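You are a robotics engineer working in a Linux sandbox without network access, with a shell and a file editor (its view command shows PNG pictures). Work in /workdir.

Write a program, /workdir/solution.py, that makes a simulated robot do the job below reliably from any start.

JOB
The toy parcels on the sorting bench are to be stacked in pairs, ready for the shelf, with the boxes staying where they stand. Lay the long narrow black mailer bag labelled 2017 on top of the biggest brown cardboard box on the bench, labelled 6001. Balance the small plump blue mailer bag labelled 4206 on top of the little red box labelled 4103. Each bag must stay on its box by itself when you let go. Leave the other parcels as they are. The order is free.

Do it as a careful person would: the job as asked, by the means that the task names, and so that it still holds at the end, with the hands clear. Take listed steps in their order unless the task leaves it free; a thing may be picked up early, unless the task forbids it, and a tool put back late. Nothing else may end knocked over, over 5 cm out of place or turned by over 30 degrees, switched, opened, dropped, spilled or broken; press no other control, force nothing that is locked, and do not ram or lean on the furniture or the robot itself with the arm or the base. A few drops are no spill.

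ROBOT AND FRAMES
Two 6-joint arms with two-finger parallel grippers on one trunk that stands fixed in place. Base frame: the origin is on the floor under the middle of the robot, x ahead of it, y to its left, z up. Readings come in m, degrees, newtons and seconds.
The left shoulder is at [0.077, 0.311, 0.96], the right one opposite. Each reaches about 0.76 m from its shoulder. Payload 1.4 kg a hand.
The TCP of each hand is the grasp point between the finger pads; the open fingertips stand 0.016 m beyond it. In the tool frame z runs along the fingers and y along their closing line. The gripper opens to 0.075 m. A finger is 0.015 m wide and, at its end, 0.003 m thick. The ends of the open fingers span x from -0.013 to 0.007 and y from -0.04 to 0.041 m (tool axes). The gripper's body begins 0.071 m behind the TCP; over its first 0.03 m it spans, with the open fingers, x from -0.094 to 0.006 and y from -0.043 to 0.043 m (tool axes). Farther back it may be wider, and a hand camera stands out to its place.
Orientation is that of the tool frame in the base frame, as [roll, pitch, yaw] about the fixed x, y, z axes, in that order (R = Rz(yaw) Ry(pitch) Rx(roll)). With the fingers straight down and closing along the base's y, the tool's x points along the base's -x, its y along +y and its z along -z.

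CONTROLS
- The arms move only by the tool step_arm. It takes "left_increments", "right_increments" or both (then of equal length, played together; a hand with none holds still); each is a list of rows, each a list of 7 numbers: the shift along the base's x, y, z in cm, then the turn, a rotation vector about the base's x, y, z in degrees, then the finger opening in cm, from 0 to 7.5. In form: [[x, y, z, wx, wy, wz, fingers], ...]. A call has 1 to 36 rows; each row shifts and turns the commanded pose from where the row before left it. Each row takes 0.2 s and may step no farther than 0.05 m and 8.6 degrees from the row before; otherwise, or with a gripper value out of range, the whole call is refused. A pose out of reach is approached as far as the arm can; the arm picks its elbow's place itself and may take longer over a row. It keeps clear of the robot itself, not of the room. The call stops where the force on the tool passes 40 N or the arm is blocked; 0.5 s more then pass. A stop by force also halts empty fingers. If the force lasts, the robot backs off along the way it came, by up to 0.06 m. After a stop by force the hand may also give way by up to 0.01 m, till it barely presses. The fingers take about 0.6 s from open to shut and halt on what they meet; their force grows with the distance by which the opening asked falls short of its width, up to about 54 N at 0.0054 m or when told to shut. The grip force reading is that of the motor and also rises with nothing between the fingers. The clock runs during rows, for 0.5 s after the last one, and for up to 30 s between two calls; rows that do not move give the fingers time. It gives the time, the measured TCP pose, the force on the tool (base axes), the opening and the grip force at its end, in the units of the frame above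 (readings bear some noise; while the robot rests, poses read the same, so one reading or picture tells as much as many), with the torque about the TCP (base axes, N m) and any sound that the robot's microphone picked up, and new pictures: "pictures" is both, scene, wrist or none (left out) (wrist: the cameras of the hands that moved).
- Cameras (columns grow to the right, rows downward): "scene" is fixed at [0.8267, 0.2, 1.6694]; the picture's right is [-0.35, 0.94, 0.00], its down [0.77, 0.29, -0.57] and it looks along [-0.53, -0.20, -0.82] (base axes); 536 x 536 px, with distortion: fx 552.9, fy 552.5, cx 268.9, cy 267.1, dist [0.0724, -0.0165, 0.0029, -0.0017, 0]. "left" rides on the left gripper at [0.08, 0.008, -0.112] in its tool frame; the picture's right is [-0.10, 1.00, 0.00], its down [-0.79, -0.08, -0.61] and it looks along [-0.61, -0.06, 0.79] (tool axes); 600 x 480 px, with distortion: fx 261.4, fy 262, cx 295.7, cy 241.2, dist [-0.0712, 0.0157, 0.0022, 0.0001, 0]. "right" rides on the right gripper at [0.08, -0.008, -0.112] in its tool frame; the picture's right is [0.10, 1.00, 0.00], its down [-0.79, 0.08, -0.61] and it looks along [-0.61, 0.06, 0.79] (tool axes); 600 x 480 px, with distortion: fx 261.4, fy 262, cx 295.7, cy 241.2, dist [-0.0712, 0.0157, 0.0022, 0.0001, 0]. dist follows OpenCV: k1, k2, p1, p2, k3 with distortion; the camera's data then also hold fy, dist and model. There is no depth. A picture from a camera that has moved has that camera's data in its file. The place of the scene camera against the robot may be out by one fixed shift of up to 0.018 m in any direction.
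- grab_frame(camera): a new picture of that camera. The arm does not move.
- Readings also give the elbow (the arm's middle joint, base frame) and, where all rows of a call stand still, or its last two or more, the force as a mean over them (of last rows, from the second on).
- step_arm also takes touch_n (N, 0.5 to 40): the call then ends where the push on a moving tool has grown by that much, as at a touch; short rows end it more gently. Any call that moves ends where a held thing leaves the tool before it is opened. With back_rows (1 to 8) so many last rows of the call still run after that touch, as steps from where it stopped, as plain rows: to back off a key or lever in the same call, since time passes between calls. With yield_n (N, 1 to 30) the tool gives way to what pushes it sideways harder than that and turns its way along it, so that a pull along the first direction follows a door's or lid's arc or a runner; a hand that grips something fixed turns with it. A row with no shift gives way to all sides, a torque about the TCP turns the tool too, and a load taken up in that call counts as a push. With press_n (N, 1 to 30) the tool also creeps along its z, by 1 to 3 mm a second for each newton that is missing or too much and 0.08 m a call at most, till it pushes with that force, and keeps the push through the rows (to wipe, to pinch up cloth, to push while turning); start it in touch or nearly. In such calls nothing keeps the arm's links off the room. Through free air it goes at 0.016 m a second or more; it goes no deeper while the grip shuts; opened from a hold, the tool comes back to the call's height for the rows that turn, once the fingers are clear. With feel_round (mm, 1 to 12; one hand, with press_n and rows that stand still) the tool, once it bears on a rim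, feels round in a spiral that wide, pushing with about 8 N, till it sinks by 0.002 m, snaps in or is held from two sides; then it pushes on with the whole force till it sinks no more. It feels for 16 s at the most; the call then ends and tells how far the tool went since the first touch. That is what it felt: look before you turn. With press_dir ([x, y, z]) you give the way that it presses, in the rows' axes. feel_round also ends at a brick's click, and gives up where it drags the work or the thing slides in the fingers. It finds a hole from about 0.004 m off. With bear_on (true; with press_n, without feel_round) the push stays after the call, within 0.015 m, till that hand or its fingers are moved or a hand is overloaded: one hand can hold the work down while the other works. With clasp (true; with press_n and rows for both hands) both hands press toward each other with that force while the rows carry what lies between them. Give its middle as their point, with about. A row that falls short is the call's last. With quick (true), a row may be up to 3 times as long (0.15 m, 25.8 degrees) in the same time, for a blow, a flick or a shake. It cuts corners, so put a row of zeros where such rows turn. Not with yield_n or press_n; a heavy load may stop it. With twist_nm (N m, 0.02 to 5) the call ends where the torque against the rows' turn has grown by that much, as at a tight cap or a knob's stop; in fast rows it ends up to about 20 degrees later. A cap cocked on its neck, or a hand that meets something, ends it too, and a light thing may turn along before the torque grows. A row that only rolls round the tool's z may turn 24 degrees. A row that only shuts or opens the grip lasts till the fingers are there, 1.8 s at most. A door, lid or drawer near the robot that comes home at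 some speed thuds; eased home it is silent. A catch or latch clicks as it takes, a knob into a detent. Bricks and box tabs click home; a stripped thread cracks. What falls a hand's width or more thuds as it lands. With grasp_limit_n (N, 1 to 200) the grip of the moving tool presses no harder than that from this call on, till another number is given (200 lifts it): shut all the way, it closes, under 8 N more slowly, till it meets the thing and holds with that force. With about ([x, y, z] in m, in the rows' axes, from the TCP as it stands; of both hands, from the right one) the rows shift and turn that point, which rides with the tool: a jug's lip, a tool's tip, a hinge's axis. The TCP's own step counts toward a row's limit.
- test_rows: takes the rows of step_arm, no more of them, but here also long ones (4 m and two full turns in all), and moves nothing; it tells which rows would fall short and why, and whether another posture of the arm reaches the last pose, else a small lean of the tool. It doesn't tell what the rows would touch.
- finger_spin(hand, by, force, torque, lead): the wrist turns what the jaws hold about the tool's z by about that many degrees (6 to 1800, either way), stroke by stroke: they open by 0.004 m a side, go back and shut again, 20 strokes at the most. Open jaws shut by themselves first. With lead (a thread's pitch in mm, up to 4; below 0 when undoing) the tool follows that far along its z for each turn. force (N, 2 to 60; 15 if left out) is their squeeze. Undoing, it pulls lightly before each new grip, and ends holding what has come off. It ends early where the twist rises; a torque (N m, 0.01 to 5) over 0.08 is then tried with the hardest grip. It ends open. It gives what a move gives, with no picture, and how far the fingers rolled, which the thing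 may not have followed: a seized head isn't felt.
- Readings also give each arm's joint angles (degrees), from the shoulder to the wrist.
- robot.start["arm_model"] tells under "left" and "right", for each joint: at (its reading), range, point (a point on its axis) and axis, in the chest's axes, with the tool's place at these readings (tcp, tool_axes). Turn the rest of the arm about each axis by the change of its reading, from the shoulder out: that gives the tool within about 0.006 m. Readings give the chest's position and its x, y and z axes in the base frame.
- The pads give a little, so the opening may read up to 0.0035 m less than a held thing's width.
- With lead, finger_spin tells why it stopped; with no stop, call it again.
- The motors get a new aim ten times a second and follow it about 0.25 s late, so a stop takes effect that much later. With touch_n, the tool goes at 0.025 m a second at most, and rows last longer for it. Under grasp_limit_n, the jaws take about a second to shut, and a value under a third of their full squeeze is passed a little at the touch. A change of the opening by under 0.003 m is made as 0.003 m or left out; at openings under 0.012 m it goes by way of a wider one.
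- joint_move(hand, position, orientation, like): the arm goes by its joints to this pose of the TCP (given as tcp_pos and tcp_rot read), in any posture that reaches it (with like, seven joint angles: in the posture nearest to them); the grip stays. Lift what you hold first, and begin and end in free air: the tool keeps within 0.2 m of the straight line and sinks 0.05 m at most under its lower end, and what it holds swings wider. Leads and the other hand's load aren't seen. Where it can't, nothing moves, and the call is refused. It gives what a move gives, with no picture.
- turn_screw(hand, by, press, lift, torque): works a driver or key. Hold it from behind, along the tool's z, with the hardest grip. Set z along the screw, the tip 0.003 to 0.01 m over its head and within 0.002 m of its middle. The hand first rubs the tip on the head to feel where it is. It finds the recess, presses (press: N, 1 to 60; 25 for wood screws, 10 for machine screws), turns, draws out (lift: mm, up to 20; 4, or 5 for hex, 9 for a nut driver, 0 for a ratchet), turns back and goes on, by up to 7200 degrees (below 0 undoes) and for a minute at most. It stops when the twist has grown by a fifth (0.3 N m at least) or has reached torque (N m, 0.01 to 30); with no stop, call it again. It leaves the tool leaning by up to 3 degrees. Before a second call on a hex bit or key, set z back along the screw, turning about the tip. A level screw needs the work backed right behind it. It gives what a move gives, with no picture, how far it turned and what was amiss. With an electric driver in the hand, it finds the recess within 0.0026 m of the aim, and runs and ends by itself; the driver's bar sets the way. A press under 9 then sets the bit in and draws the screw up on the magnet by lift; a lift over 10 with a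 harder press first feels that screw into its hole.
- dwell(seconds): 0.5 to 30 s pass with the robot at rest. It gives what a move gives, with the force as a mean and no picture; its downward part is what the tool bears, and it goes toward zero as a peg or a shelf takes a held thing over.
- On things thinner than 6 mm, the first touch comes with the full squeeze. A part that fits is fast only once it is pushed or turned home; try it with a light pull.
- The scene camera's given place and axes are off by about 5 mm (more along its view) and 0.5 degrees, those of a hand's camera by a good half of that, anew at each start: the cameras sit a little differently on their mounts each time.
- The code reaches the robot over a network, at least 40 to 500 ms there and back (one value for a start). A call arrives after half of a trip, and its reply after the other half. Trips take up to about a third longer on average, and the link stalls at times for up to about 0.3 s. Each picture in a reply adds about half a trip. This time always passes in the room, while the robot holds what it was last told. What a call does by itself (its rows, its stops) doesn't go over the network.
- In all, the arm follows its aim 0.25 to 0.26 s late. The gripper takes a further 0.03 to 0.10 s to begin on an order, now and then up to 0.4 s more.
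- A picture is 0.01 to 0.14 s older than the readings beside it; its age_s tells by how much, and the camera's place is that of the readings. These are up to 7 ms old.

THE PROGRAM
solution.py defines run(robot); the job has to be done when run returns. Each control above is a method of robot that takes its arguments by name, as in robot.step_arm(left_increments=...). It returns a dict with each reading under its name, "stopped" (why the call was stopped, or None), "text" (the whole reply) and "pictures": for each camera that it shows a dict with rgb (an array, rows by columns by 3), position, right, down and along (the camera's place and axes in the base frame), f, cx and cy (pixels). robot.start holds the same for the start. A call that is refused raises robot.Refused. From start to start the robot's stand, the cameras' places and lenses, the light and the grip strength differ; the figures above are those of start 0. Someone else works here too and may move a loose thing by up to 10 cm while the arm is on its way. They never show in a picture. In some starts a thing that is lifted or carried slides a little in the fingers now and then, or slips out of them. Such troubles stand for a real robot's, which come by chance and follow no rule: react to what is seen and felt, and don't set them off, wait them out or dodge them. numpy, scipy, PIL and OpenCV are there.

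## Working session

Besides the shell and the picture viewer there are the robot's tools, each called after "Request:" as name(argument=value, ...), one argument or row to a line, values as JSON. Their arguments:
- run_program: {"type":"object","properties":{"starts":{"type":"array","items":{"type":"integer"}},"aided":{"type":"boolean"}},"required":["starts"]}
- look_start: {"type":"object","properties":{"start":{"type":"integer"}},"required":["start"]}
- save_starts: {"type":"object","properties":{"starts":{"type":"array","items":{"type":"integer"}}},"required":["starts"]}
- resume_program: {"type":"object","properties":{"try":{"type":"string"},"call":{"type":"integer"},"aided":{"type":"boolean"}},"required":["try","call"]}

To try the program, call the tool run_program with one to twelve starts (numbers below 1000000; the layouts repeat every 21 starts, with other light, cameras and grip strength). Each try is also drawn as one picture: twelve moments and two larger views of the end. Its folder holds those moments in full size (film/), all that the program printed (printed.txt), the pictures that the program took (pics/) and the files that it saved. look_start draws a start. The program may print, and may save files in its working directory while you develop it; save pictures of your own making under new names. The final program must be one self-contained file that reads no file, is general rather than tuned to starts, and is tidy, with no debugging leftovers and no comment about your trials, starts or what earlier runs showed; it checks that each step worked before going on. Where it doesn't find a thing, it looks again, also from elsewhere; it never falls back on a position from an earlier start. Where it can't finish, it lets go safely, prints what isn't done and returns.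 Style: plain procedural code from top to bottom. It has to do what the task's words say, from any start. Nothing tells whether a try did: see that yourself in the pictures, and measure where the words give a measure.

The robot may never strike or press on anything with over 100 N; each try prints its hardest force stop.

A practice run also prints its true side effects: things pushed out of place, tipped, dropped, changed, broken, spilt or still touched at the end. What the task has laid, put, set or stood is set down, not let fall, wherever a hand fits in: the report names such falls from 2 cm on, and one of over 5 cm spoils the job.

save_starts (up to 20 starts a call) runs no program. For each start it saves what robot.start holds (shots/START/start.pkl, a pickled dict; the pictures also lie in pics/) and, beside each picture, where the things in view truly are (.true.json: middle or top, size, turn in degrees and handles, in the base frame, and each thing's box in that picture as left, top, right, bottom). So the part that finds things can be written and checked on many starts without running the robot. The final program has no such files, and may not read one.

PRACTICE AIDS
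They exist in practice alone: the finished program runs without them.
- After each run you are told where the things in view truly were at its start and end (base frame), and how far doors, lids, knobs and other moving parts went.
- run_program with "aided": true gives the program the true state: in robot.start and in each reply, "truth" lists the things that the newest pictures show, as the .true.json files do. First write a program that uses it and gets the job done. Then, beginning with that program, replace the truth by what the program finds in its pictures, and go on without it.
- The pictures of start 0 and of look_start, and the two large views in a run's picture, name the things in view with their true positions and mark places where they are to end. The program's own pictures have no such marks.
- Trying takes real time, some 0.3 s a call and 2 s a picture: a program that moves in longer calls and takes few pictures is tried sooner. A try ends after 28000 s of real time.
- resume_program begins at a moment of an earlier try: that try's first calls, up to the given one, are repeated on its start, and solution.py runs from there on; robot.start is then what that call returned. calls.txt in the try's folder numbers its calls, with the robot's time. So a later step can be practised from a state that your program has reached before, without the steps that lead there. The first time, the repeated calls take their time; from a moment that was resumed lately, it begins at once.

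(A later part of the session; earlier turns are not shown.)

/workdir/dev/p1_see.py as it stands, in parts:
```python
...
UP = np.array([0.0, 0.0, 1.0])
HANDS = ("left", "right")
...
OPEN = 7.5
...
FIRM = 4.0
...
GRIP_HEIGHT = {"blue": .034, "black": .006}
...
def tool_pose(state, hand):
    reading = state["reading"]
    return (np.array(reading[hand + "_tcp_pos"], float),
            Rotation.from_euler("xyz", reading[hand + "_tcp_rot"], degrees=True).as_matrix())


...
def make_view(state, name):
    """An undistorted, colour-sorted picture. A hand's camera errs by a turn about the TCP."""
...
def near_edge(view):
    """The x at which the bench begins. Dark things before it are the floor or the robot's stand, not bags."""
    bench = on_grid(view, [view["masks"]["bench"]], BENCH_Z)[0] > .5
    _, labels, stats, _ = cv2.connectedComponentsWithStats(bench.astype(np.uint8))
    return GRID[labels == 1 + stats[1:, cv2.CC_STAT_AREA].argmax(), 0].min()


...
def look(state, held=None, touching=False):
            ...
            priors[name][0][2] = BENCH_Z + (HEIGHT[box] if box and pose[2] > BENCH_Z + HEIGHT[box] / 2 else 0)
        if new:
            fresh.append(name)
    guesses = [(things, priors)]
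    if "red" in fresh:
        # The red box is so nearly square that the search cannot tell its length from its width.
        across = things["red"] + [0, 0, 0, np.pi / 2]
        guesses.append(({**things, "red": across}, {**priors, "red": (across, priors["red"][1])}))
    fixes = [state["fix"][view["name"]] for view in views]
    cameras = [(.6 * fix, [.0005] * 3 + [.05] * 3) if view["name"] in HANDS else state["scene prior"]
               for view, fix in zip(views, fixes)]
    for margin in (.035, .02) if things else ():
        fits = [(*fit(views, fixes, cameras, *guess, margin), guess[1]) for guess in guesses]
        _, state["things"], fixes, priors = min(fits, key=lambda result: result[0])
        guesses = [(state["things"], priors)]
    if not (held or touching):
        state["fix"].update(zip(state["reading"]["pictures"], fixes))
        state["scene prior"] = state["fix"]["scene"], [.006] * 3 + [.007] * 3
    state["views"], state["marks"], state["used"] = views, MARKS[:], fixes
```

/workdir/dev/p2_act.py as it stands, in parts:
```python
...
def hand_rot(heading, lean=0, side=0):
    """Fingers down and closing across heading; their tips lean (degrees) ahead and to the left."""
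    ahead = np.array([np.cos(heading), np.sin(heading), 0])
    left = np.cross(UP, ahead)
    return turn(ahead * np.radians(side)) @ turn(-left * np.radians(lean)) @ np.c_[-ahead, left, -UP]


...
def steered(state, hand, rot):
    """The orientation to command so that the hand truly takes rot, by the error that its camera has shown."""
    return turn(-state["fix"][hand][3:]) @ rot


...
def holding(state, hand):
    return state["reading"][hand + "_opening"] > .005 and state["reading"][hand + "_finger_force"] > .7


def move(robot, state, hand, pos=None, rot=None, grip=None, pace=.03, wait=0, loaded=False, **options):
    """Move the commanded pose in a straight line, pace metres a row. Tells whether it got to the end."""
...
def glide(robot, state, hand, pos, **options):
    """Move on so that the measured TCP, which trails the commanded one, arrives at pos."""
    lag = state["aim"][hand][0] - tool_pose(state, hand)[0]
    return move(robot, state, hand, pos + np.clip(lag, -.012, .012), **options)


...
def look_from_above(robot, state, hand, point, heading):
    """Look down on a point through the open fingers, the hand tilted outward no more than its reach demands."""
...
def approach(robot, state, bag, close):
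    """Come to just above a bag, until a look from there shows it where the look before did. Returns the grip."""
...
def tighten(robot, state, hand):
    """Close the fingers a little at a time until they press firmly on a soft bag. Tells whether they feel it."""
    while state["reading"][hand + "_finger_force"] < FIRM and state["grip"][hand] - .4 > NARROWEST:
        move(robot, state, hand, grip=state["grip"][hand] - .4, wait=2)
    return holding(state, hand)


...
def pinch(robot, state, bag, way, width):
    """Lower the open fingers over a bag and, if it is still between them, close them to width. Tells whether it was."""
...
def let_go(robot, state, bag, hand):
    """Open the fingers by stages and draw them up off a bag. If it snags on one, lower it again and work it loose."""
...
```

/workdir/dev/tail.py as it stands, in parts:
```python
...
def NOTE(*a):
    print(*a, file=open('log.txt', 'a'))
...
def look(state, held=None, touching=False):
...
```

View /workdir/pics/a.png

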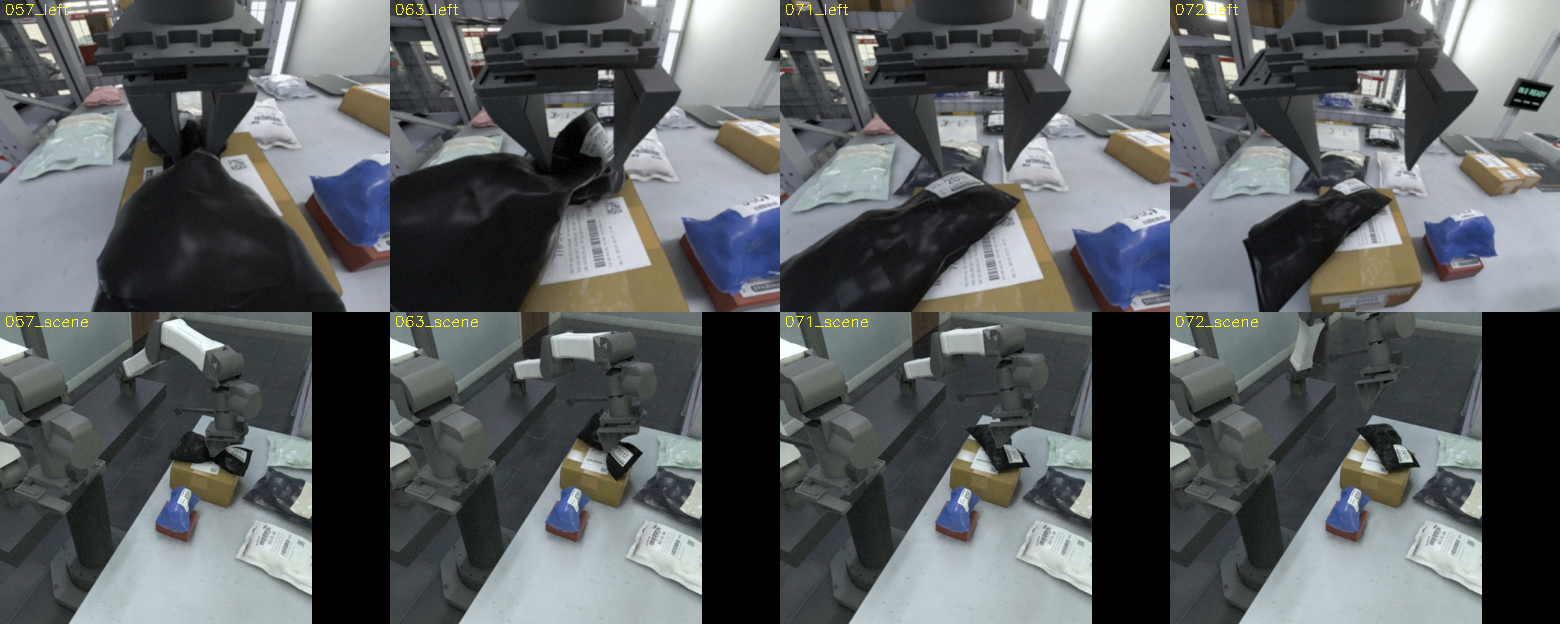

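```bash
cd /workdir/dev; grep -n "def START" -A6 *.py | head -12; cat build.sh; ls -la /tmp/variants.pkl; pgrep -f variants.py | wc -l
```

```text
log.py:17:def START(robot):
log.py-18-    c=robot.start['pictures']['scene']; return IDS.get(round(float(c['f']+c['position'][1]),3))
cd /workdir/dev && cat p1_see.py p2_act.py tail.py > ../solution.py && python3 -c "import ast;ast.parse(open('/workdir/solution.py').read())" && python3 -m pyflakes ../solution.py 2>/dev/null; date
-rw-r--r-- 1 agent agent 1479381 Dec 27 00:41 /tmp/variants.pkl
3
```

```bash
cd /workdir/runs; for r in 007 008; do for d in ${r}_start*; do head -c 900 $d/printed.txt | cut -c1-250; done; done | sort | sed 's/\[[-0-9,]*\]\[[-0-9,]*\]\[[-0-9,]*\] END/END/' | cut -c1-200
```

```text
z0.785 g1.3 0: z=0.804 F=9.0 o=0.0129 z=0.805 gf=0.7 [-19,19,-152] [-410,-81,-946][] [-410,-81,-946] o=0.0129 gf=0.1 open END [-420.  -80.] -0.095
z0.785 g1.3 0: z=0.805 F=10.1 o=0.013 z=0.809 gf=6.7 [-7,3,-23] [-5,5,-24][-24,-38,-18,-25] [-5,5,-24] o=0.0124 gf=2.7 open END [-11.   9.] 0.797
z0.785 g10 0: z=0.802 F=9.0 k2 o=0.0115 z=0.801 gf=7.7 [6,-3,-14] [7,-9,-17][-37,-57,29,4] [8,-9,-16] o=0.0021 gf=23.6 open END [-2. -5.] 0.796
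z0.785 g10 0: z=0.802 F=9.8 k1 o=0.0161 z=0.799 gf=7.9 [6,-6,-16] [7,-7,-18][-29,-33,-18,-13] [7,-7,-18] o=0.0131 gf=7.8 open END [-5.  0.] 0.796
z0.785 g10 0: z=0.806 F=9.9 k1 o=0.0122 z=0.806 gf=6.9 [4,-4,-18] [5,-2,-21][-21,-40,-9,-25] [8,1,-25] o=0.004 gf=8.3 open END [-14.  29.] 0.796
z0.785 g12 1: z=0.799 F=7.4 z=0.796 F=4.6 k1 o=0.0144 z=0.796 gf=7.4 [-1,-4,-1] [-2,-7,-4][18,1,-18,-38] [-1,-6,-4] o=0.0144 gf=8.4 open END [-13.  -9.] 0.796
z0.785 g12 1: z=0.800 F=10.5 z=0.798 F=8.1 k3 o=0.0067 z=0.802 gf=17.2 [10,-5,-13] [10,-7,-14][-16,-35,3,-15] [11,-4,-19] o=0.005 gf=9.1 open END [0. 7.] 0.796
z0.785 g12 1: z=0.803 F=10.3 z=0.804 F=6.7 k1 o=0.0131 z=0.810 gf=9.9 [-15,9,-38] [-12,13,-38][-61,-53,-16,0] [-15,12,-39] o=0.0014 gf=26.2 open END [-19.   7.] 0.796
z0.785 g16 0: z=0.795 F=7.5 k1 o=0.0091 z=0.792 gf=14.5 s [34,3,-152] [-411,-80,-945][] [-411,-80,-945] o=0.0 gf=17.2 open END [-420.  -80.] -0.095
z0.785 g16 0: z=0.800 F=8.3 k1 o=0.0073 z=0.806 gf=22.3 [-8,-5,-15] [-5,-2,-16][27,4,-51,-66] [-2,-2,-19] o=0.0065 gf=16.9 open END [-14.  -4.] 0.796
z0.785 g16 0: z=0.802 F=10.2 k2 o=0.0107 z=0.801 gf=15.6 [6,-3,-13] [6,-2,-11][-25,10,-41,-18] [8,-2,-12] o=0.0105 gf=15.6 open END [ 0. 61.] 0.794
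z0.785 g16 0: z=0.806 F=9.5 k1 o=0.0106 z=0.805 gf=14.3 [3,-3,-15] [2,-3,-17][-15,-1,-49,-32] [2,-5,-16] o=0.008 gf=17.8 open END [-6.  5.] 0.796
z0.785 g2.5 1: z=0.799 F=7.4 z=0.795 F=6.0 S z=0.797 gf=4.7 [-4,-3,-6] [-5,-5,-9][4,-12,-18,-36] gf=2.7 open END [-15.  -8.] 0.796
z0.785 g2.5 1: z=0.802 F=8.0 z=0.802 F=7.4 z=0.801 gf=6.3 [-2,-8,-14] [-1,-4,-16][-26,-31,-11,-23] gf=4.7 open END [-8. -3.] 0.796
z0.785 g2.5 1: z=0.804 F=10.2 z=0.802 F=8.1 z=0.800 gf=6.2 s [-1,-7,-16] [-1,-6,-17][-19,-23,-24,-29] gf=3.2 open END [-9. -6.] 0.796
z0.785 g2.5 1: z=0.805 F=10.8 z=0.805 F=5.3 z=0.804 gf=6.3 [-1,0,-19] [-1,1,-23][-52,-45,-8,-5] gf=3.0 open END [-10.   1.] 0.796
z0.79 g2.5 0: z=0.800 F=7.0 z=0.795 gf=5.5 s [33,-10,-153] [-413,-81,-947][] gf=0.1 open END [-420.  -80.] -0.095
z0.79 g2.5 0: z=0.803 F=8.3 S z=0.800 gf=3.6 [6,-3,-16] [5,-6,-16][-29,-30,-17,-14] gf=3.5 open END [-7. -2.] 0.796
z0.79 g2.5 0: z=0.803 F=9.8 z=0.799 gf=6.4 s s [5,0,-18] [6,-2,-17][-21,-21,-25,-24] gf=3.8 open END [-5. 15.] 0.796
z0.79 g2.5 0: z=0.805 F=10.7 S z=0.804 gf=8.2 [1,1,-11] [2,3,-19][-26,-28,-20,-23] gf=3.1 open END [-9. 10.] 0.796
z0.8 g2.5 0: z=0.811 F=8.4 z=0.808 gf=5.3 [3,-2,-22] [3,-2,-25][-42,-40,-13,-23] gf=3.6 open END [-4. -1.] 0.796
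z0.8 g2.5 0: z=0.813 F=6.5 S z=0.811 gf=3.3 [6,-4,-26] [35,120,-130][-108,-158,-110,-158] gf=0.1 open END [ 26. 121.] 0.720
z0.8 g2.5 0: z=0.813 F=6.8 z=0.809 gf=3.5 [4,-1,-28] [-4,4,-51][-56,-59,-57,-52] gf=0.1 open END [-16.  12.] 0.796
z0.8 g2.5 0: z=0.814 F=7.3 S z=0.811 gf=4.6 [6,-3,-20] [8,-1,-20][-30,-23,-26,-22] gf=4.1 open END [-1.  2.] 0.796
```

```bash
cd /workdir/dev; cat > e10.py <<'E'

def bagat(state,p):
    T=[t for t in state['reading']['truth'] if t['name']=='mailer bag' and np.linalg.norm(np.array(t['centre'][:2])-p[:2])<.15]
    return np.array(min(T,key=lambda t:np.linalg.norm(np.array(t['centre'][:2])-p[:2]))['centre']) if T else np.zeros(3)
VARS='abcd'
def run(robot):
    global FIRM
    state = {"reading": robot.start, "arms": robot.start["arm_model"], "grip": dict.fromkeys(HANDS, OPEN),
             "fix": dict.fromkeys(("scene", *HANDS), np.zeros(6)), "scene prior": (np.zeros(6), [.012] * 3 + [.01] * 3),
             "things": {}, "last seen": {}, "set down": set()}
    state["aim"] = {hand: tool_pose(state, hand) for hand in HANDS}
    state["edge"] = near_edge(make_view(state, "scene"))
    look(state); hand='left'; bag='black'; seed=int(robot.start['pictures']['scene']['f']*10)
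    home=None
    for k in range(8):
        v=VARS[(seed+k)%len(VARS)]; out=f"{v} k{k}"
        GRIP_HEIGHT['black']=-.009 if v=='b' else .006; FIRM=3 if v=='d' else 4
        way=approach(robot,state,bag,False)
        if way is None or way['hand']!='left': break
        if home is None: home=way['pos'].copy()
        ok=pinch(robot,state,bag,way,1.8); let_go(robot,state,bag,hand)
        if not ok: continue
        way=approach(robot,state,bag,True)
        if way is None or way['hand']!='left': break
        if not pinch(robot,state,bag,way,2.6 if v=='d' else 2.2): let_go(robot,state,bag,hand); continue
        def rec(pic=True):
            if pic: move(robot,state,hand,pictures='wrist')
            r=state['reading']; p=tool_pose(state,hand)[0]
            return f" {r['left_opening']*1000:.0f}/{r['left_finger_force']:.1f}/{(bagat(state,p)[2]-p[2])*1000 if pic else p[2]*1000:.0f}"
        def tight():
            if v!='c': tighten(robot,state,hand)
        if v=='c': move(robot,state,hand,grip=0,wait=6,grasp_limit_n=6)
        tight(); out+=f" l{way['angles'][1]}"+rec(False)
        p=tool_pose(state,hand)[0]
        move(robot,state,hand,p+UP*.035,pace=.008,wait=1,loaded=True); tight()
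        glide(robot,state,hand,p+UP*.07,pace=.02,wait=1,loaded=True); out+=rec(); tight()
        q=state['aim'][hand][0].copy()
        for n in range(3):
            for d in ([0,.025,.03],[0,-.015,0],[-.02,.02,.03],[0,0,0]):
                if holding(state,hand): move(robot,state,hand,q+d,pace=.03,loaded=True)
            if n==0 and holding(state,hand): tight()
        out+=rec()
        held=holding(state,hand)
        if held:
            glide(robot,state,hand,np.r_[home[:2],p[2]+.07],rot=steered(state,hand,hand_rot(0,way['angles'][1])),pace=.02,loaded=True)
            glide(robot,state,hand,np.r_[home[:2],.81],pace=.01,loaded=True)
        n0=len(SN)
        move(robot,state,hand,grasp_limit_n=200,grip=max(state['grip'][hand],state['reading']['left_opening']*100))
        let_go(robot,state,bag,hand)
        print(out,'ok' if held else 'LOST','snag'*sum(SN[n0:]),file=open('res.txt','a'))
        state['things'].pop(bag,None); look_from_above(robot,state,hand,np.r_[home[:2],.82],0)
SN=[]
_h=hangs_on
def hangs_on(*a):
    SN.append(_h(*a)); return SN[-1]
E
cp ../solution.py /workdir/dev/sol_016.py; cat p1_see.py p2_act.py tail.py e10.py > ../solution.py
```

```text
(no output)
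```

Request:
run_program(
  starts=[0,1,2,3,5,6,7,8,9,11,13,16],
  aided=true,
)

```text
start 0: the program ran to its end; ended at 606 s after 393 calls; force stops 0; side effects: none; picture: runs/017_start0/film.png
truly, at the start (base frame, m): mailer bag middle [0.416, 0.276, 0.805], turned 0.0 degrees; parcel box middle [0.42, 0.08, 0.827], turned -90.0 degrees; mailer bag middle [0.41, -0.27, 0.821], turned -90.0 degrees; parcel box middle [0.4, -0.11, 0.801], turned -90.0 degrees
truly, at the end (base frame, m): mailer bag middle [0.417, 0.27, 0.796]; parcel box middle [0.42, 0.08, 0.827], turned -90.0 degrees; mailer bag middle [0.41, -0.27, 0.821], turned -90.0 degrees; parcel box middle [0.4, -0.11, 0.801], turned -90.0 degrees; mailer bag middle [0.665, 0.332, 0.801], turned -90.0 degrees; mailer bag middle [0.661, 0.116, 0.809], turned -90.0 degrees; parcel box middle [0.65, -0.425, 0.815], turned -84.0 degrees

start 1: the program ran to its end; ended at 549 s after 373 calls; force stops 0; side effects: none; picture: runs/017_start1/film.png
truly, at the start (base frame, m): mailer bag middle [0.516, 0.226, 0.805], turned 0.0 degrees; parcel box middle [0.52, 0.03, 0.827], turned -90.0 degrees; mailer bag middle [0.51, -0.32, 0.821], turned -90.0 degrees; parcel box middle [0.5, -0.16, 0.801], turned -90.0 degrees
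truly, at the end (base frame, m): mailer bag middle [0.521, 0.221, 0.796]; parcel box middle [0.52, 0.03, 0.827], turned -90.0 degrees; mailer bag middle [0.51, -0.32, 0.821], turned -90.0 degrees; parcel box middle [0.5, -0.16, 0.801], turned -90.0 degrees; mailer bag middle [0.765, 0.282, 0.801], turned -90.0 degrees; mailer bag middle [0.761, 0.066, 0.809], turned -90.0 degrees

start 2: the program ran to its end; ended at 549 s after 373 calls; force stops 0; side effects: none; picture: runs/017_start2/film.png
truly, at the start (base frame, m): mailer bag middle [0.466, 0.226, 0.805], turned 0.0 degrees; parcel box middle [0.47, 0.03, 0.827], turned -90.0 degrees; mailer bag middle [0.46, -0.32, 0.821], turned -90.0 degrees; parcel box middle [0.45, -0.16, 0.801], turned -90.0 degrees
truly, at the end (base frame, m): mailer bag middle [0.467, 0.227, 0.797]; parcel box middle [0.47, 0.03, 0.827], turned -90.0 degrees; mailer bag middle [0.46, -0.32, 0.821], turned -90.0 degrees; parcel box middle [0.45, -0.16, 0.801], turned -90.0 degrees; mailer bag middle [0.715, 0.282, 0.801], turned -90.0 degrees; mailer bag middle [0.711, 0.066, 0.809], turned -90.0 degrees

start 3: the program ran to its end; ended at 544 s after 379 calls; force stops 1, the hardest at 40 N; side effects: none; picture: runs/017_start3/film.png
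truly, at the start (base frame, m): mailer bag middle [0.416, 0.276, 0.805], turned 0.0 degrees; parcel box middle [0.42, 0.08, 0.827], turned -90.0 degrees; mailer bag middle [0.41, -0.27, 0.821], turned -90.0 degrees; parcel box middle [0.4, -0.11, 0.801], turned -90.0 degrees; mailer bag middle [0.682, -0.089, 0.807], turned -90.0 degrees
truly, at the end (base frame, m): mailer bag middle [0.419, 0.283, 0.796]; parcel box middle [0.42, 0.08, 0.827], turned -90.0 degrees; mailer bag middle [0.41, -0.27, 0.821], turned -90.0 degrees; parcel box middle [0.4, -0.11, 0.801], turned -90.0 degrees; mailer bag middle [0.665, 0.332, 0.801], turned -90.0 degrees; mailer bag middle [0.661, 0.116, 0.809], turned -90.0 degrees; parcel box middle [0.65, -0.425, 0.815], turned -84.0 degrees

start 5: the program ran to its end; ended at 523 s after 353 calls; force stops 0; side effects: none; picture: runs/017_start5/film.png
truly, at the start (base frame, m): mailer bag middle [0.466, 0.226, 0.805], turned 0.0 degrees; parcel box middle [0.47, 0.03, 0.827], turned -90.0 degrees; mailer bag middle [0.46, -0.32, 0.821], turned -90.0 degrees; parcel box middle [0.45, -0.16, 0.801], turned -90.0 degrees
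truly, at the end (base frame, m): mailer bag middle [0.471, 0.219, 0.796]; parcel box middle [0.47, 0.03, 0.827], turned -90.0 degrees; mailer bag middle [0.46, -0.32, 0.821], turned -90.0 degrees; parcel box middle [0.45, -0.16, 0.801], turned -90.0 degrees; mailer bag middle [0.715, 0.282, 0.801], turned -90.0 degrees; mailer bag middle [0.711, 0.066, 0.809], turned -90.0 degrees

start 6: the program ran to its end; ended at 675 s after 375 calls; force stops 0; side effects: none; picture: runs/017_start6/film.png
truly, at the start (base frame, m): mailer bag middle [0.416, 0.276, 0.805], turned 0.0 degrees; parcel box middle [0.42, 0.08, 0.827], turned -90.0 degrees; mailer bag middle [0.41, -0.27, 0.821], turned -90.0 degrees; parcel box middle [0.4, -0.11, 0.801], turned -90.0 degrees
truly, at the end (base frame, m): mailer bag middle [0.414, 0.276, 0.797]; parcel box middle [0.42, 0.08, 0.827], turned -90.0 degrees; mailer bag middle [0.41, -0.27, 0.821], turned -90.0 degrees; parcel box middle [0.4, -0.11, 0.801], turned -90.0 degrees; mailer bag middle [0.665, 0.332, 0.801], turned -90.0 degrees; mailer bag middle [0.661, 0.116, 0.809], turned -90.0 degrees; parcel box middle [0.65, -0.425, 0.815], turned -84.0 degrees

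start 7: the program ran to its end; ended at 583 s after 376 calls; force stops 0; side effects: none; picture: runs/017_start7/film.png
truly, at the start (base frame, m): mailer bag middle [0.516, 0.226, 0.805], turned 0.0 degrees; parcel box middle [0.52, 0.03, 0.827], turned -90.0 degrees; mailer bag middle [0.51, -0.32, 0.821], turned -90.0 degrees; parcel box middle [0.5, -0.16, 0.801], turned -90.0 degrees
truly, at the end (base frame, m): mailer bag middle [0.517, 0.224, 0.796]; parcel box middle [0.52, 0.03, 0.827], turned -90.0 degrees; mailer bag middle [0.51, -0.32, 0.821], turned -90.0 degrees; parcel box middle [0.5, -0.16, 0.801], turned -90.0 degrees; mailer bag middle [0.765, 0.282, 0.801], turned -90.0 degrees; mailer bag middle [0.761, 0.066, 0.809], turned -90.0 degrees

start 8: the program ran to its end; ended at 571 s after 384 calls; force stops 0; side effects: none; picture: runs/017_start8/film.png
truly, at the start (base frame, m): mailer bag middle [0.466, 0.226, 0.805], turned 0.0 degrees; parcel box middle [0.47, 0.03, 0.827], turned -90.0 degrees; mailer bag middle [0.46, -0.32, 0.821], turned -90.0 degrees; parcel box middle [0.45, -0.16, 0.801], turned -90.0 degrees
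truly, at the end (base frame, m): mailer bag middle [0.46, 0.221, 0.797]; parcel box middle [0.47, 0.03, 0.827], turned -90.0 degrees; mailer bag middle [0.46, -0.32, 0.821], turned -90.0 degrees; parcel box middle [0.45, -0.16, 0.801], turned -90.0 degrees; mailer bag middle [0.715, 0.282, 0.801], turned -90.0 degrees; mailer bag middle [0.711, 0.066, 0.809], turned -90.0 degrees

start 9: the program ran to its end; ended at 675 s after 364 calls; force stops 0; side effects: none; picture: runs/017_start9/film.png
truly, at the start (base frame, m): mailer bag middle [0.416, 0.276, 0.805], turned 0.0 degrees; parcel box middle [0.42, 0.08, 0.827], turned -90.0 degrees; mailer bag middle [0.41, -0.27, 0.821], turned -90.0 degrees; parcel box middle [0.4, -0.11, 0.801], turned -90.0 degrees
truly, at the end (base frame, m): mailer bag middle [0.416, 0.269, 0.797]; parcel box middle [0.42, 0.08, 0.827], turned -90.0 degrees; mailer bag middle [0.41, -0.27, 0.821], turned -90.0 degrees; parcel box middle [0.4, -0.11, 0.801], turned -90.0 degrees; mailer bag middle [0.665, 0.332, 0.801], turned -90.0 degrees; mailer bag middle [0.661, 0.116, 0.809], turned -90.0 degrees; parcel box middle [0.65, -0.425, 0.815], turned -84.0 degrees

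start 11: the program ran to its end; ended at 800 s after 396 calls; force stops 0; side effects: none; picture: runs/017_start11/film.png
truly, at the start (base frame, m): mailer bag middle [0.466, 0.226, 0.805], turned 0.0 degrees; parcel box middle [0.47, 0.03, 0.827], turned -90.0 degrees; mailer bag middle [0.46, -0.32, 0.821], turned -90.0 degrees; parcel box middle [0.45, -0.16, 0.801], turned -90.0 degrees
truly, at the end (base frame, m): mailer bag middle [0.459, 0.269, 0.796]; parcel box middle [0.47, 0.03, 0.827], turned -90.0 degrees; mailer bag middle [0.46, -0.32, 0.821], turned -90.0 degrees; parcel box middle [0.45, -0.16, 0.801], turned -90.0 degrees; mailer bag middle [0.715, 0.282, 0.801], turned -90.0 degrees; mailer bag middle [0.711, 0.066, 0.809], turned -90.0 degrees

start 13: the program ran to its end; ended at 606 s after 369 calls; force stops 0; side effects: none; picture: runs/017_start13/film.png
truly, at the start (base frame, m): mailer bag middle [0.466, 0.226, 0.805], turned 0.0 degrees; parcel box middle [0.47, 0.03, 0.827], turned -90.0 degrees; mailer bag middle [0.46, -0.32, 0.821], turned -90.0 degrees; parcel box middle [0.45, -0.16, 0.801], turned -90.0 degrees
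truly, at the end (base frame, m): mailer bag middle [0.462, 0.217, 0.796]; parcel box middle [0.47, 0.03, 0.827], turned -90.0 degrees; mailer bag middle [0.46, -0.32, 0.821], turned -90.0 degrees; parcel box middle [0.45, -0.16, 0.801], turned -90.0 degrees; mailer bag middle [0.715, 0.282, 0.801], turned -90.0 degrees; mailer bag middle [0.711, 0.066, 0.809], turned -90.0 degrees

start 16: the program ran to its end; ended at 536 s after 382 calls; force stops 0; side effects: none; picture: runs/017_start16/film.png
truly, at the start (base frame, m): mailer bag middle [0.466, 0.226, 0.805], turned 0.0 degrees; parcel box middle [0.47, 0.03, 0.827], turned -90.0 degrees; mailer bag middle [0.46, -0.32, 0.821], turned -90.0 degrees; parcel box middle [0.45, -0.16, 0.801], turned -90.0 degrees
truly, at the end (base frame, m): mailer bag middle [0.47, 0.222, 0.797]; parcel box middle [0.47, 0.03, 0.827], turned -90.0 degrees; mailer bag middle [0.46, -0.32, 0.821], turned -90.0 degrees; parcel box middle [0.45, -0.16, 0.801], turned -90.0 degrees; mailer bag middle [0.715, 0.282, 0.801], turned -90.0 degrees; mailer bag middle [0.711, 0.066, 0.809], turned -90.0 degrees
```

```bash
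cd /workdir/dev; sh build.sh; cat > rstat.py <<'E'
import sys,glob,numpy as np,collections
D=collections.defaultdict(list)
for r in sys.argv[1:]:
  for f in sorted(glob.glob(f'/workdir/runs/{r}_start*/res.txt')):
    s=f.split('start')[-1].split('/')[0]
    for l in open(f):
        w=l.split(); a=[list(map(float,x.split('/'))) for x in w[3:6]]
        D[w[0]].append((s,w[1],w[2],np.array(a),w[6]=='LOST',len(w)>7))
for v in sorted(D):
    e=D[v]; ok=np.array([x[3] for x in e if not x[4]])
    print(v,len(e),'lost',sum(x[4] for x in e),'snag',sum(x[5] for x in e),'median',np.median(ok,0).round(1).tolist(),'p10 rel',np.percentile(ok[:,2,2],10).round(),'p10 F',np.percentile(ok[:,2,1],10).round(1))
    for x in e:
        if x[4]: print('     ',x[0],x[1],x[2],x[3].tolist())
E
python3 rstat.py 017; python3 vstat.py | grep -v ^common | cut -c1-300
```

```text
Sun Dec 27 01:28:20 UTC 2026
a 24 lost 0 snag 0 median [[22.0, 5.9, 796.0], [21.5, 4.7, -6.5], [21.0, 4.6, -8.0]] p10 rel -14.0 p10 F 3.8
b 23 lost 1 snag 0 median [[22.0, 6.1, 795.0], [22.0, 5.0, -5.5], [21.5, 4.7, -6.5]] p10 rel -13.0 p10 F 3.7
      13 k2 l15 [[22.0, 6.4, 796.0], [22.0, 3.4, -18.0], [14.0, 0.1, -73.0]]
c 24 lost 0 snag 0 median [[22.0, 5.5, 796.0], [21.5, 4.8, -7.0], [21.0, 4.4, -8.5]] p10 rel -16.0 p10 F 3.9
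d 24 lost 0 snag 0 median [[26.0, 5.0, 796.5], [25.0, 4.0, -8.5], [25.0, 4.0, -10.0]] p10 rel -16.0 p10 F 3.1
v5 83
   brown [ 5.   7.7  9.7 10.6] [(22, '015/35', 14)]
   red [ 6.1  8.6 10.5 12.7] [(91, '012/19', 7), (90, '012/19', 6), (88, '012/19', 5), (16, '012/24', 8), (15, '012/24', 7)]
v6 80
   brown [ 5.4  7.2  9.4 10.4] [(22, '015/35', 14), (14, '015/35', 15)]
   red [ 6.2  8.9 10.8 12.9] [(91, '012/19', 7), (91, '012/19', 6), (88, '012/19', 5), (16, '012/24', 8), (15, '012/24', 7)]
v7 82
   brown [ 5.2  7.7  9.2 10.4] [(24, '015/35', 14)]
   red [ 6.2  8.7 10.5 12.6] [(91, '012/19', 7), (91, '012/19', 6), (88, '012/19', 5), (16, '012/24', 8), (15, '012/24', 7)]
v5 011/10:3:blue 015/20:16:brown 015/32:17:blue
v6 
v7 011/10:3:blue 015/32:17:blue
```

```bash
cd /workdir/runs; for k in 0 1 2; do cat 017_start*/res.txt | grep " k$k " | sort; echo; done
```

```text
a k0 l30 22/5.3/799 22/4.6/-15 22/3.7/-14 ok 
b k0 l15 23/4.9/798 18/4.5/-17 18/4.4/-17 ok 
b k0 l5 22/6.8/796 22/5.7/-13 22/5.5/-12 ok 
b k0 l5 22/7.4/797 22/5.6/-7 22/5.0/-9 ok 
b k0 l5 23/6.1/795 22/4.5/-11 22/4.7/-13 ok 
c k0 l20 22/5.4/801 19/4.2/-14 19/4.2/-21 ok 
c k0 l20 22/7.3/795 22/4.8/-12 18/3.8/-15 ok 
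d k0 l10 25/4.6/797 25/4.5/-15 26/4.7/-14 ok 
d k0 l15 26/5.3/800 25/4.1/-15 25/3.0/-16 ok 
d k0 l20 25/3.5/802 21/4.8/-15 21/4.2/-16 ok 
d k0 l20 26/4.2/798 26/3.5/-12 26/3.2/-13 ok 
d k0 l30 25/4.3/802 20/3.4/-23 20/3.1/-23 ok 

a k1 l10 21/5.7/794 21/5.3/-8 21/4.5/-10 ok 
a k1 l20 20/5.8/799 20/3.9/-14 18/4.8/-14 ok 
a k1 l20 21/7.4/797 21/5.7/-11 21/6.0/-11 ok 
a k1 l20 22/4.7/796 17/4.4/-12 12/4.6/-19 ok 
a k1 l30 23/6.3/797 22/5.3/-5 22/4.7/-4 ok 
b k1 l30 22/4.6/796 22/4.4/-5 21/2.9/-6 ok 
c k1 l10 21/4.6/798 21/4.9/-15 21/4.2/-15 ok 
c k1 l20 22/7.1/797 22/6.1/-8 22/4.6/-9 ok 
c k1 l5 18/5.5/796 18/5.7/-6 18/4.4/-12 ok 
c k1 l5 21/6.4/796 21/5.4/-7 21/5.9/-8 ok 
d k1 l20 24/4.3/795 24/3.4/-14 21/3.7/-19 ok 
d k1 l20 26/6.6/797 25/4.5/-10 25/3.2/-11 ok 

a k2 l20 22/6.7/793 22/4.9/-4 22/4.6/-5 ok 
a k2 l20 24/11.6/797 23/6.7/-7 23/6.6/-7 ok 
b k2 l10 23/5.3/793 18/5.8/-6 18/6.1/-8 ok 
b k2 l15 22/6.4/796 22/3.4/-18 14/0.1/-73 LOST 
b k2 l20 22/9.0/795 22/5.3/-5 22/5.0/-5 ok 
b k2 l25 22/7.1/796 22/5.4/-6 22/4.8/-5 ok 
c k2 l30 22/4.8/800 22/3.6/-11 22/3.9/-11 ok 
d k2 l10 25/5.0/795 25/3.7/-5 20/5.0/-6 ok 
d k2 l20 26/6.8/796 26/5.2/-5 26/4.6/-6 ok 
d k2 l5 23/5.4/796 18/4.3/-13 18/3.5/-14 ok 
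d k2 l5 27/6.6/795 22/4.8/-11 22/3.8/-11 ok 
```

```bash
cd /workdir/dev; for rs in 010_start1 010_start2 011_start7 011_start9 011_start12 012_start20 015_start37; do echo "== $rs"; python3 - $rs <<'E'
import sys,re
L=open(f'/workdir/runs/{sys.argv[1]}/log.txt').read().split('\n'); prev=None; out=[]
for l in L:
    m=re.match(r'  (\w) t=([\d.]+) p=\[(.*?)\] .* Fz=(\S+) o=(\S+) gf=(\S+) (.*)',l)
    if m:
        cur=(m[1],float(m[2]),[round(float(x)*1000) for x in m[3].split()],round(float(m[5])*1000),float(m[6]))
        if prev and prev[4]>.9 and cur[4]<.4 and cur[3]<=prev[3]+2 and prev[3]<30: out.append(f'{prev} -> {cur}')
        prev=cur
print('\n'.join(out))
E
done
```

```text
== 010_start1

== 010_start2

== 011_start7
('l', 99.3, [510, 28, 950], 21, 1.6) -> ('l', 101.8, [510, 26, 925], 21, 0.0)
== 011_start9

== 011_start12

== 012_start20

== 015_start37
('l', 96.1, [469, 226, 822], 20, 4.3) -> ('l', 98.3, [479, 227, 953], 22, 0.0)
```

```bash
cd /workdir/dev; python3 brief.py 011 9 12 | cut -c1-150 | grep -v way | awk '{ if ($2=="l" || $1=="==" || $1=="LOST") print }' | cut -c1-120;  python3 brief.py 012 20 | cut -c1-120 | sed -n '14,26p'
```

```text
== 9
18 l t121 [395,284,938] o75 g0.0 :: black 1.17/1.14 [425,278,780] 0 | brown 0.37/0.36 [425,75,778] 180
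19 l t124 [422,279,866] o75 g0.0 :: black 1.00/1.00 [424,277,781] 1 | brown 0.34/0.32 [423,75,780] 178
20 l t129 [423,278,804] o75 g0.0 :: black 0.77/0.76 [427,278,783] 2 | brown 0.32/0.32 [424,75,781] 179
21 l t147 [425,277,856] o75 g0.0 :: black 0.82/0.71 [422,270,781] 168 | brown 0.32/0.32 [426,75,781] 179
22 l t152 [423,270,798] o75 g0.1 :: black 0.77/0.75 [428,263,785] 166 | brown 0.35/0.35 [421,74,781] 180
23 l t168 [428,270,951] o21 g4.0 :: black  [432,265,920] 169 | brown 0.84/0.84 [419,76,781] 179 s[2,-5,-1]
24 l t172 [418,75,961] o21 g4.4 :: black  [414,70,926] 2 | brown 0.56/0.56 [417,78,783] 180 s[-5,-5,-5]
25 l t176 [415,77,909] o21 g3.7 :: black  [411,66,876] 6 | brown 0.49/0.49 [424,78,782] 180 s[-5,-12,-3]
26 l t186 [362,99,1035] o75 g0.1 :: black 0.88/0.63 [414,71,874] 13 | brown 0.52/0.52 [424,76,781] 180
27 l t190 [261,439,1010] o75 g0.1 :: black 0.53/0.53 [414,73,872] 13 | brown 0.55/0.55 [425,78,781] 180
== 12
10 l t56 [473,236,938] o75 g0.0 :: black 1.07/1.05 [523,230,780] 1 | brown 0.49/0.49 [523,26,778] 180
11 l t60 [513,229,857] o75 g0.0 :: black 0.86/0.86 [521,230,784] 1 | brown 0.56/0.56 [523,27,779] 180
12 l t64 [523,227,809] o75 g0.1 :: black 0.57/0.56 [520,231,787] 1 | brown 0.90/0.88 [522,27,780] 0
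13 l t81 [512,230,863] o75 g0.0 :: black 0.77/0.77 [522,229,782] 175 | brown 0.59/0.59 [522,28,780] 180
14 l t86 [521,230,801] o75 g0.2 :: black 0.50/0.47 [519,228,785] 172 | brown 0.94/0.90 [520,29,780] 180
15 l t99 [529,235,958] o21 g5.9 :: black  [539,231,942] 172 | brown 0.21/0.19 [523,31,780] 180 s[4,-3,15]
16 l t104 [517,32,953] o21 g3.9 :: black  [518,25,925] 1 | brown 0.34/0.34 [519,28,781] 0 s[-5,-7,2]
   REACH l t113 [516,30,959] o55 g0.2
17 l t115 [440,61,1045] o75 g0.1 :: black 0.82 [535,52,872] 7 | brown 0.30/0.08 [528,41,780] 1
18 l t118 [459,75,1027] o75 g0.1 :: black 0.70/0.69 [536,48,873] 4 | brown 0.42/0.42 [530,40,778] 1
19 l t121 [528,48,955] o75 g0.0 :: black 0.63/0.61 [535,44,873] 6 | brown 0.39/0.39 [527,32,781] 1
20 l t125 [534,40,898] o75 g0.1 :: black 0.67/0.66 [534,51,879] 10 | brown 0.28/0.28 [525,33,781] 0
   REACH l t143 [535,37,944] o55 g0.0
21 l t145 [527,49,948] o75 g0.1 :: black 0.74/0.74 [537,49,878] 20 | brown 0.40/0.40 [523,31,784] 180
22 l t149 [535,43,895] o75 g0.0 :: black 0.81/0.78 [541,52,878] 23 | brown 0.29/0.29 [523,29,782] 180
   REACH l t158 [533,40,928] o23 g5.4
23 l t158 [533,40,928] o23 g5.4 :: black  [533,41,902] 22 | brown 0.27/0.27 [524,29,782] 180 s[-6,-1,4]
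24 l t161 [517,30,940] o23 g4.6 :: black  [520,27,919] 178 | brown 0.31/0.31 [524,29,781] 0 s[-3,-3,9]
25 l t165 [517,28,904] o23 g4.9 :: black  [514,27,883] 180 | brown 0.37/0.26 [523,32,790] 1 s[-11,0,8]
26 l t175 [454,55,1029] o75 g0.1 :: black 0.57/0.55 [525,31,874] 2 | brown 0.43/0.38 [527,36,782] 0
27 l t180 [262,437,1010] o75 g0.0 :: black 0.46/0.45 [523,32,873] 4 | brown 0.37/0.36 [527,36,780] 0
11 l t62 [481,260,859] o75 g0.0 :: black 0.77/0.77 [487,262,783] 3 | brown 0.53/0.53 [474,31,782] 179
   way left [ 3. 15.  0. 16.]
12 l t67 [489,262,811] o75 g0.2 :: black 0.58/0.56 [486,261,784] 5 | brown 0.93/0.93 [472,30,782] 180
   REACH l t82 [494,264,811] o30 g1.7
13 l t89 [468,262,840] o75 g0.1 :: black 0.64/0.54 [481,263,783] 13 | brown 0.61/0.61 [471,29,782] 179
   way left [13. 15.  0. 28.]
14 l t94 [472,260,801] o75 g0.0 :: black 0.61/0.61 [479,265,786] 12 | brown 0.88/0.88 [470,28,781] 180
15 l t108 [492,260,959] o20 g4.3 :: black  [492,260,924] 20 | brown 0.33/0.23 [470,28,780] 180 s[-3,0,-5]
   REACH l t121 [491,16,1007] o55 g0.0
16 l t123 [360,90,1082] o75 g0.1 :: black 1.01 [481,37,866] 180 | brown 0.51/0.45 [468,28,771] 179
17 l t126 [396,77,1013] o75 g0.1 :: black 1.25/1.21 [483,37,871] 180 | brown 0.47/0.39 [469,31,780] 0
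18 l t130 [446,59,944] o75 g0.0 :: black 0.96/0.96 [482,30,876] 1 | brown 0.51/0.50 [469,23,784] 1
   way left [ 1. 15.  0. 15.]
```

```bash
cd /workdir/dev; python3 - <<'E'
s=open('p1_see.py').read()
old=s[s.index('    fixes = [state["fix"][view["name"]] for view in views]'):s.index('    for margin in (.035')]
new='''    cameras = [(np.zeros(6), [.0005] * 3 + [.06] * 3) if view["name"] in HANDS else state["scene prior"]
               for view in views]
    fixes = [mean for mean, _ in cameras]
'''
s=s.replace(old,new); open('p1_see.py','w').write(s)
E
cat > e11.py <<'E'

_carry=carry; CALLS={'blue':0,'black':0}
def carry(robot,state,bag,way,pos,rot):
    CALLS[bag]+=1
    if CALLS[bag]==2:
        hand=way['hand']; f=np.random.default_rng(int(robot.start['pictures']['scene']['f']*100)+len(bag)+SEED).uniform(.35,.85)
        p=tool_pose(state,hand)[0]; g=state['grip'][hand]
        glide(robot,state,hand,p+f*(pos-p),pace=.02,loaded=True)
        move(robot,state,hand,grip=5.5 if bag=='black' else 7,wait=4); move(robot,state,hand,grip=g,wait=3)
        NOTE('   outcome DROPPED',bag,round(f,2))
    return _carry(robot,state,bag,way,pos,rot)
SEED=0
E
cat p1_see.py p2_act.py tail.py e11.py > ../solution.py
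```

```text
(no output)
```

Request:
run_program(
  starts=[0,1,2,3,5,6,7,8,9,11,13,16],
  aided=true,
)

```text
start 0: the program ran to its end; ended at 198 s after 108 calls; force stops 0; side effects: none; picture: runs/018_start0/film.png
truly, at the start (base frame, m): mailer bag middle [0.416, 0.276, 0.805], turned 0.0 degrees; parcel box middle [0.42, 0.08, 0.827], turned -90.0 degrees; mailer bag middle [0.41, -0.27, 0.821], turned -90.0 degrees; parcel box middle [0.4, -0.11, 0.801], turned -90.0 degrees
truly, at the end (base frame, m): mailer bag middle [0.417, 0.061, 0.891]; parcel box middle [0.419, 0.072, 0.827], turned -90.0 degrees; mailer bag middle [0.403, -0.109, 0.857]; parcel box middle [0.4, -0.11, 0.801], turned -90.0 degrees; parcel box middle [0.65, -0.425, 0.815], turned -84.0 degrees
The blue bag 4206 lies on the red box 4103, 0.2 cm from its middle.
The black bag 2017 lies on the brown box 6001, 1.1 cm from its middle.

start 1: the program ran to its end; ended at 296 s after 162 calls; force stops 0; side effects: none; picture: runs/018_start1/film.png
truly, at the start (base frame, m): mailer bag middle [0.516, 0.226, 0.805], turned 0.0 degrees; parcel box middle [0.52, 0.03, 0.827], turned -90.0 degrees; mailer bag middle [0.51, -0.32, 0.821], turned -90.0 degrees; parcel box middle [0.5, -0.16, 0.801], turned -90.0 degrees
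truly, at the end (base frame, m): mailer bag middle [0.506, 0.008, 0.891]; parcel box middle [0.523, 0.009, 0.827], turned -100.0 degrees; mailer bag middle [0.489, -0.159, 0.856]; parcel box middle [0.5, -0.159, 0.801], turned -90.0 degrees
The blue bag 4206 lies on the red box 4103, 1.0 cm from its middle.
The black bag 2017 lies on the brown box 6001, 1.6 cm from its middle.

start 2: the program ran to its end; ended at 196 s after 105 calls; force stops 0; side effects: none; picture: runs/018_start2/film.png
truly, at the start (base frame, m): mailer bag middle [0.466, 0.226, 0.805], turned 0.0 degrees; parcel box middle [0.47, 0.03, 0.827], turned -90.0 degrees; mailer bag middle [0.46, -0.32, 0.821], turned -90.0 degrees; parcel box middle [0.45, -0.16, 0.801], turned -90.0 degrees
truly, at the end (base frame, m): mailer bag middle [0.466, 0.036, 0.897]; parcel box middle [0.47, 0.03, 0.827], turned -90.0 degrees; mailer bag middle [0.453, -0.152, 0.858]; parcel box middle [0.45, -0.156, 0.801], turned -89.0 degrees
The blue bag 4206 lies on the red box 4103, 0.2 cm from its middle.
The black bag 2017 lies on the brown box 6001, 0.7 cm from its middle.

start 3: the program ran to its end; ended at 536 s after 229 calls; force stops 0; side effects: mailer was dropped, not set down; mailer bag was let fall 11 cm into its place; picture: runs/018_start3/film.png
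truly, at the start (base frame, m): mailer bag middle [0.416, 0.276, 0.805], turned 0.0 degrees; parcel box middle [0.42, 0.08, 0.827], turned -90.0 degrees; mailer bag middle [0.41, -0.27, 0.821], turned -90.0 degrees; parcel box middle [0.4, -0.11, 0.801], turned -90.0 degrees; mailer bag middle [0.682, -0.089, 0.807], turned -90.0 degrees
truly, at the end (base frame, m): mailer bag middle [0.39, 0.185, 0.831]; parcel box middle [0.42, 0.08, 0.827], turned -90.0 degrees; mailer bag middle [0.418, -0.105, 0.853]; parcel box middle [0.416, -0.108, 0.801], turned -92.0 degrees; parcel box middle [0.65, -0.425, 0.815], turned -84.0 degrees
The blue bag 4206 lies on the red box 4103, 0.3 cm from its middle.
Not done: the black bag 2017 does not lie on the brown box 6001.

start 5: the program ran to its end; ended at 228 s after 132 calls; force stops 0; side effects: none; picture: runs/018_start5/film.png
truly, at the start (base frame, m): mailer bag middle [0.466, 0.226, 0.805], turned 0.0 degrees; parcel box middle [0.47, 0.03, 0.827], turned -90.0 degrees; mailer bag middle [0.46, -0.32, 0.821], turned -90.0 degrees; parcel box middle [0.45, -0.16, 0.801], turned -90.0 degrees
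truly, at the end (base frame, m): mailer bag middle [0.455, 0.028, 0.891]; parcel box middle [0.47, 0.03, 0.827], turned -90.0 degrees; mailer bag middle [0.453, -0.164, 0.857]; parcel box middle [0.45, -0.159, 0.801], turned -90.0 degrees
The blue bag 4206 lies on the red box 4103, 0.5 cm from its middle.
The black bag 2017 lies on the brown box 6001, 1.4 cm from its middle.

start 6: the program ran to its end; ended at 236 s after 105 calls; force stops 0; side effects: none; picture: runs/018_start6/film.png
truly, at the start (base frame, m): mailer bag middle [0.416, 0.276, 0.805], turned 0.0 degrees; parcel box middle [0.42, 0.08, 0.827], turned -90.0 degrees; mailer bag middle [0.41, -0.27, 0.821], turned -90.0 degrees; parcel box middle [0.4, -0.11, 0.801], turned -90.0 degrees
truly, at the end (base frame, m): mailer bag middle [0.416, 0.081, 0.899]; parcel box middle [0.42, 0.08, 0.827], turned -90.0 degrees; mailer bag middle [0.409, -0.097, 0.857]; parcel box middle [0.4, -0.11, 0.801], turned -90.0 degrees; parcel box middle [0.65, -0.425, 0.815], turned -84.0 degrees
The blue bag 4206 lies on the red box 4103, 1.2 cm from its middle.
The black bag 2017 lies on the brown box 6001, 1.2 cm from its middle.

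start 7: the program ran to its end; ended at 213 s after 105 calls; force stops 0; side effects: mailer was dropped, not set down; mailer bag was let fall 14 cm into its place; picture: runs/018_start7/film.png
truly, at the start (base frame, m): mailer bag middle [0.516, 0.226, 0.805], turned 0.0 degrees; parcel box middle [0.52, 0.03, 0.827], turned -90.0 degrees; mailer bag middle [0.51, -0.32, 0.821], turned -90.0 degrees; parcel box middle [0.5, -0.16, 0.801], turned -90.0 degrees
truly, at the end (base frame, m): mailer bag middle [0.556, 0.141, 0.823]; parcel box middle [0.52, 0.03, 0.827], turned -90.0 degrees; mailer bag middle [0.494, -0.15, 0.857]; parcel box middle [0.5, -0.158, 0.801], turned -90.0 degrees
The blue bag 4206 lies on the red box 4103, 1.6 cm from its middle.
Not done: the black bag 2017 does not lie on the brown box 6001.

start 8: the program ran to its end; ended at 242 s after 130 calls; force stops 0; side effects: none; picture: runs/018_start8/film.png
truly, at the start (base frame, m): mailer bag middle [0.466, 0.226, 0.805], turned 0.0 degrees; parcel box middle [0.47, 0.03, 0.827], turned -90.0 degrees; mailer bag middle [0.46, -0.32, 0.821], turned -90.0 degrees; parcel box middle [0.45, -0.16, 0.801], turned -90.0 degrees
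truly, at the end (base frame, m): mailer bag middle [0.462, 0.035, 0.899]; parcel box middle [0.47, 0.03, 0.827], turned -90.0 degrees; mailer bag middle [0.39, -0.197, 0.857]; parcel box middle [0.389, -0.192, 0.801], turned -91.0 degrees
The blue bag 4206 lies on the red box 4103, 0.4 cm from its middle.
The black bag 2017 lies on the brown box 6001, 1.1 cm from its middle.

start 9: the program ran to its end; ended at 241 s after 111 calls; force stops 0; side effects: mailer bag was let fall 5 cm into its place; picture: runs/018_start9/film.png
truly, at the start (base frame, m): mailer bag middle [0.416, 0.276, 0.805], turned 0.0 degrees; parcel box middle [0.42, 0.08, 0.827], turned -90.0 degrees; mailer bag middle [0.41, -0.27, 0.821], turned -90.0 degrees; parcel box middle [0.4, -0.11, 0.801], turned -90.0 degrees
truly, at the end (base frame, m): mailer bag middle [0.419, 0.073, 0.891]; parcel box middle [0.42, 0.08, 0.827], turned -90.0 degrees; mailer bag middle [0.405, -0.088, 0.856]; parcel box middle [0.399, -0.09, 0.801], turned -89.0 degrees; parcel box middle [0.65, -0.425, 0.815], turned -84.0 degrees
The blue bag 4206 lies on the red box 4103, 0.6 cm from its middle.
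The black bag 2017 lies on the brown box 6001, 0.7 cm from its middle.

start 11: the program ran to its end; ended at 253 s after 103 calls; force stops 0; side effects: none; picture: runs/018_start11/film.png
truly, at the start (base frame, m): mailer bag middle [0.466, 0.226, 0.805], turned 0.0 degrees; parcel box middle [0.47, 0.03, 0.827], turned -90.0 degrees; mailer bag middle [0.46, -0.32, 0.821], turned -90.0 degrees; parcel box middle [0.45, -0.16, 0.801], turned -90.0 degrees
truly, at the end (base frame, m): mailer bag middle [0.467, 0.015, 0.891]; parcel box middle [0.471, 0.027, 0.827], turned -90.0 degrees; mailer bag middle [0.448, -0.148, 0.856]; parcel box middle [0.45, -0.158, 0.801], turned -90.0 degrees
The blue bag 4206 lies on the red box 4103, 0.6 cm from its middle.
The black bag 2017 lies on the brown box 6001, 1.4 cm from its middle.

start 13: the program ran to its end; ended at 178 s after 82 calls; force stops 0; side effects: mailer was dropped, not set down; mailer bag was let fall 11 cm into its place; picture: runs/018_start13/film.png
truly, at the start (base frame, m): mailer bag middle [0.466, 0.226, 0.805], turned 0.0 degrees; parcel box middle [0.47, 0.03, 0.827], turned -90.0 degrees; mailer bag middle [0.46, -0.32, 0.821], turned -90.0 degrees; parcel box middle [0.45, -0.16, 0.801], turned -90.0 degrees
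truly, at the end (base frame, m): mailer bag middle [0.497, 0.144, 0.824]; parcel box middle [0.47, 0.03, 0.827], turned -90.0 degrees; mailer bag middle [0.449, -0.15, 0.857]; parcel box middle [0.45, -0.16, 0.801], turned -90.0 degrees
The blue bag 4206 lies on the red box 4103, 1.2 cm from its middle.
Not done: the black bag 2017 does not lie on the brown box 6001.

start 16: the program ran to its end; ended at 215 s after 124 calls; force stops 0; side effects: none; picture: runs/018_start16/film.png
truly, at the start (base frame, m): mailer bag middle [0.466, 0.226, 0.805], turned 0.0 degrees; parcel box middle [0.47, 0.03, 0.827], turned -90.0 degrees; mailer bag middle [0.46, -0.32, 0.821], turned -90.0 degrees; parcel box middle [0.45, -0.16, 0.801], turned -90.0 degrees
truly, at the end (base frame, m): mailer bag middle [0.472, 0.036, 0.891]; parcel box middle [0.47, 0.03, 0.827], turned -90.0 degrees; mailer bag middle [0.439, -0.16, 0.857]; parcel box middle [0.45, -0.159, 0.801], turned -89.0 degrees
The blue bag 4206 lies on the red box 4103, 1.5 cm from its middle.
The black bag 2017 lies on the brown box 6001, 1.1 cm from its middle.
```

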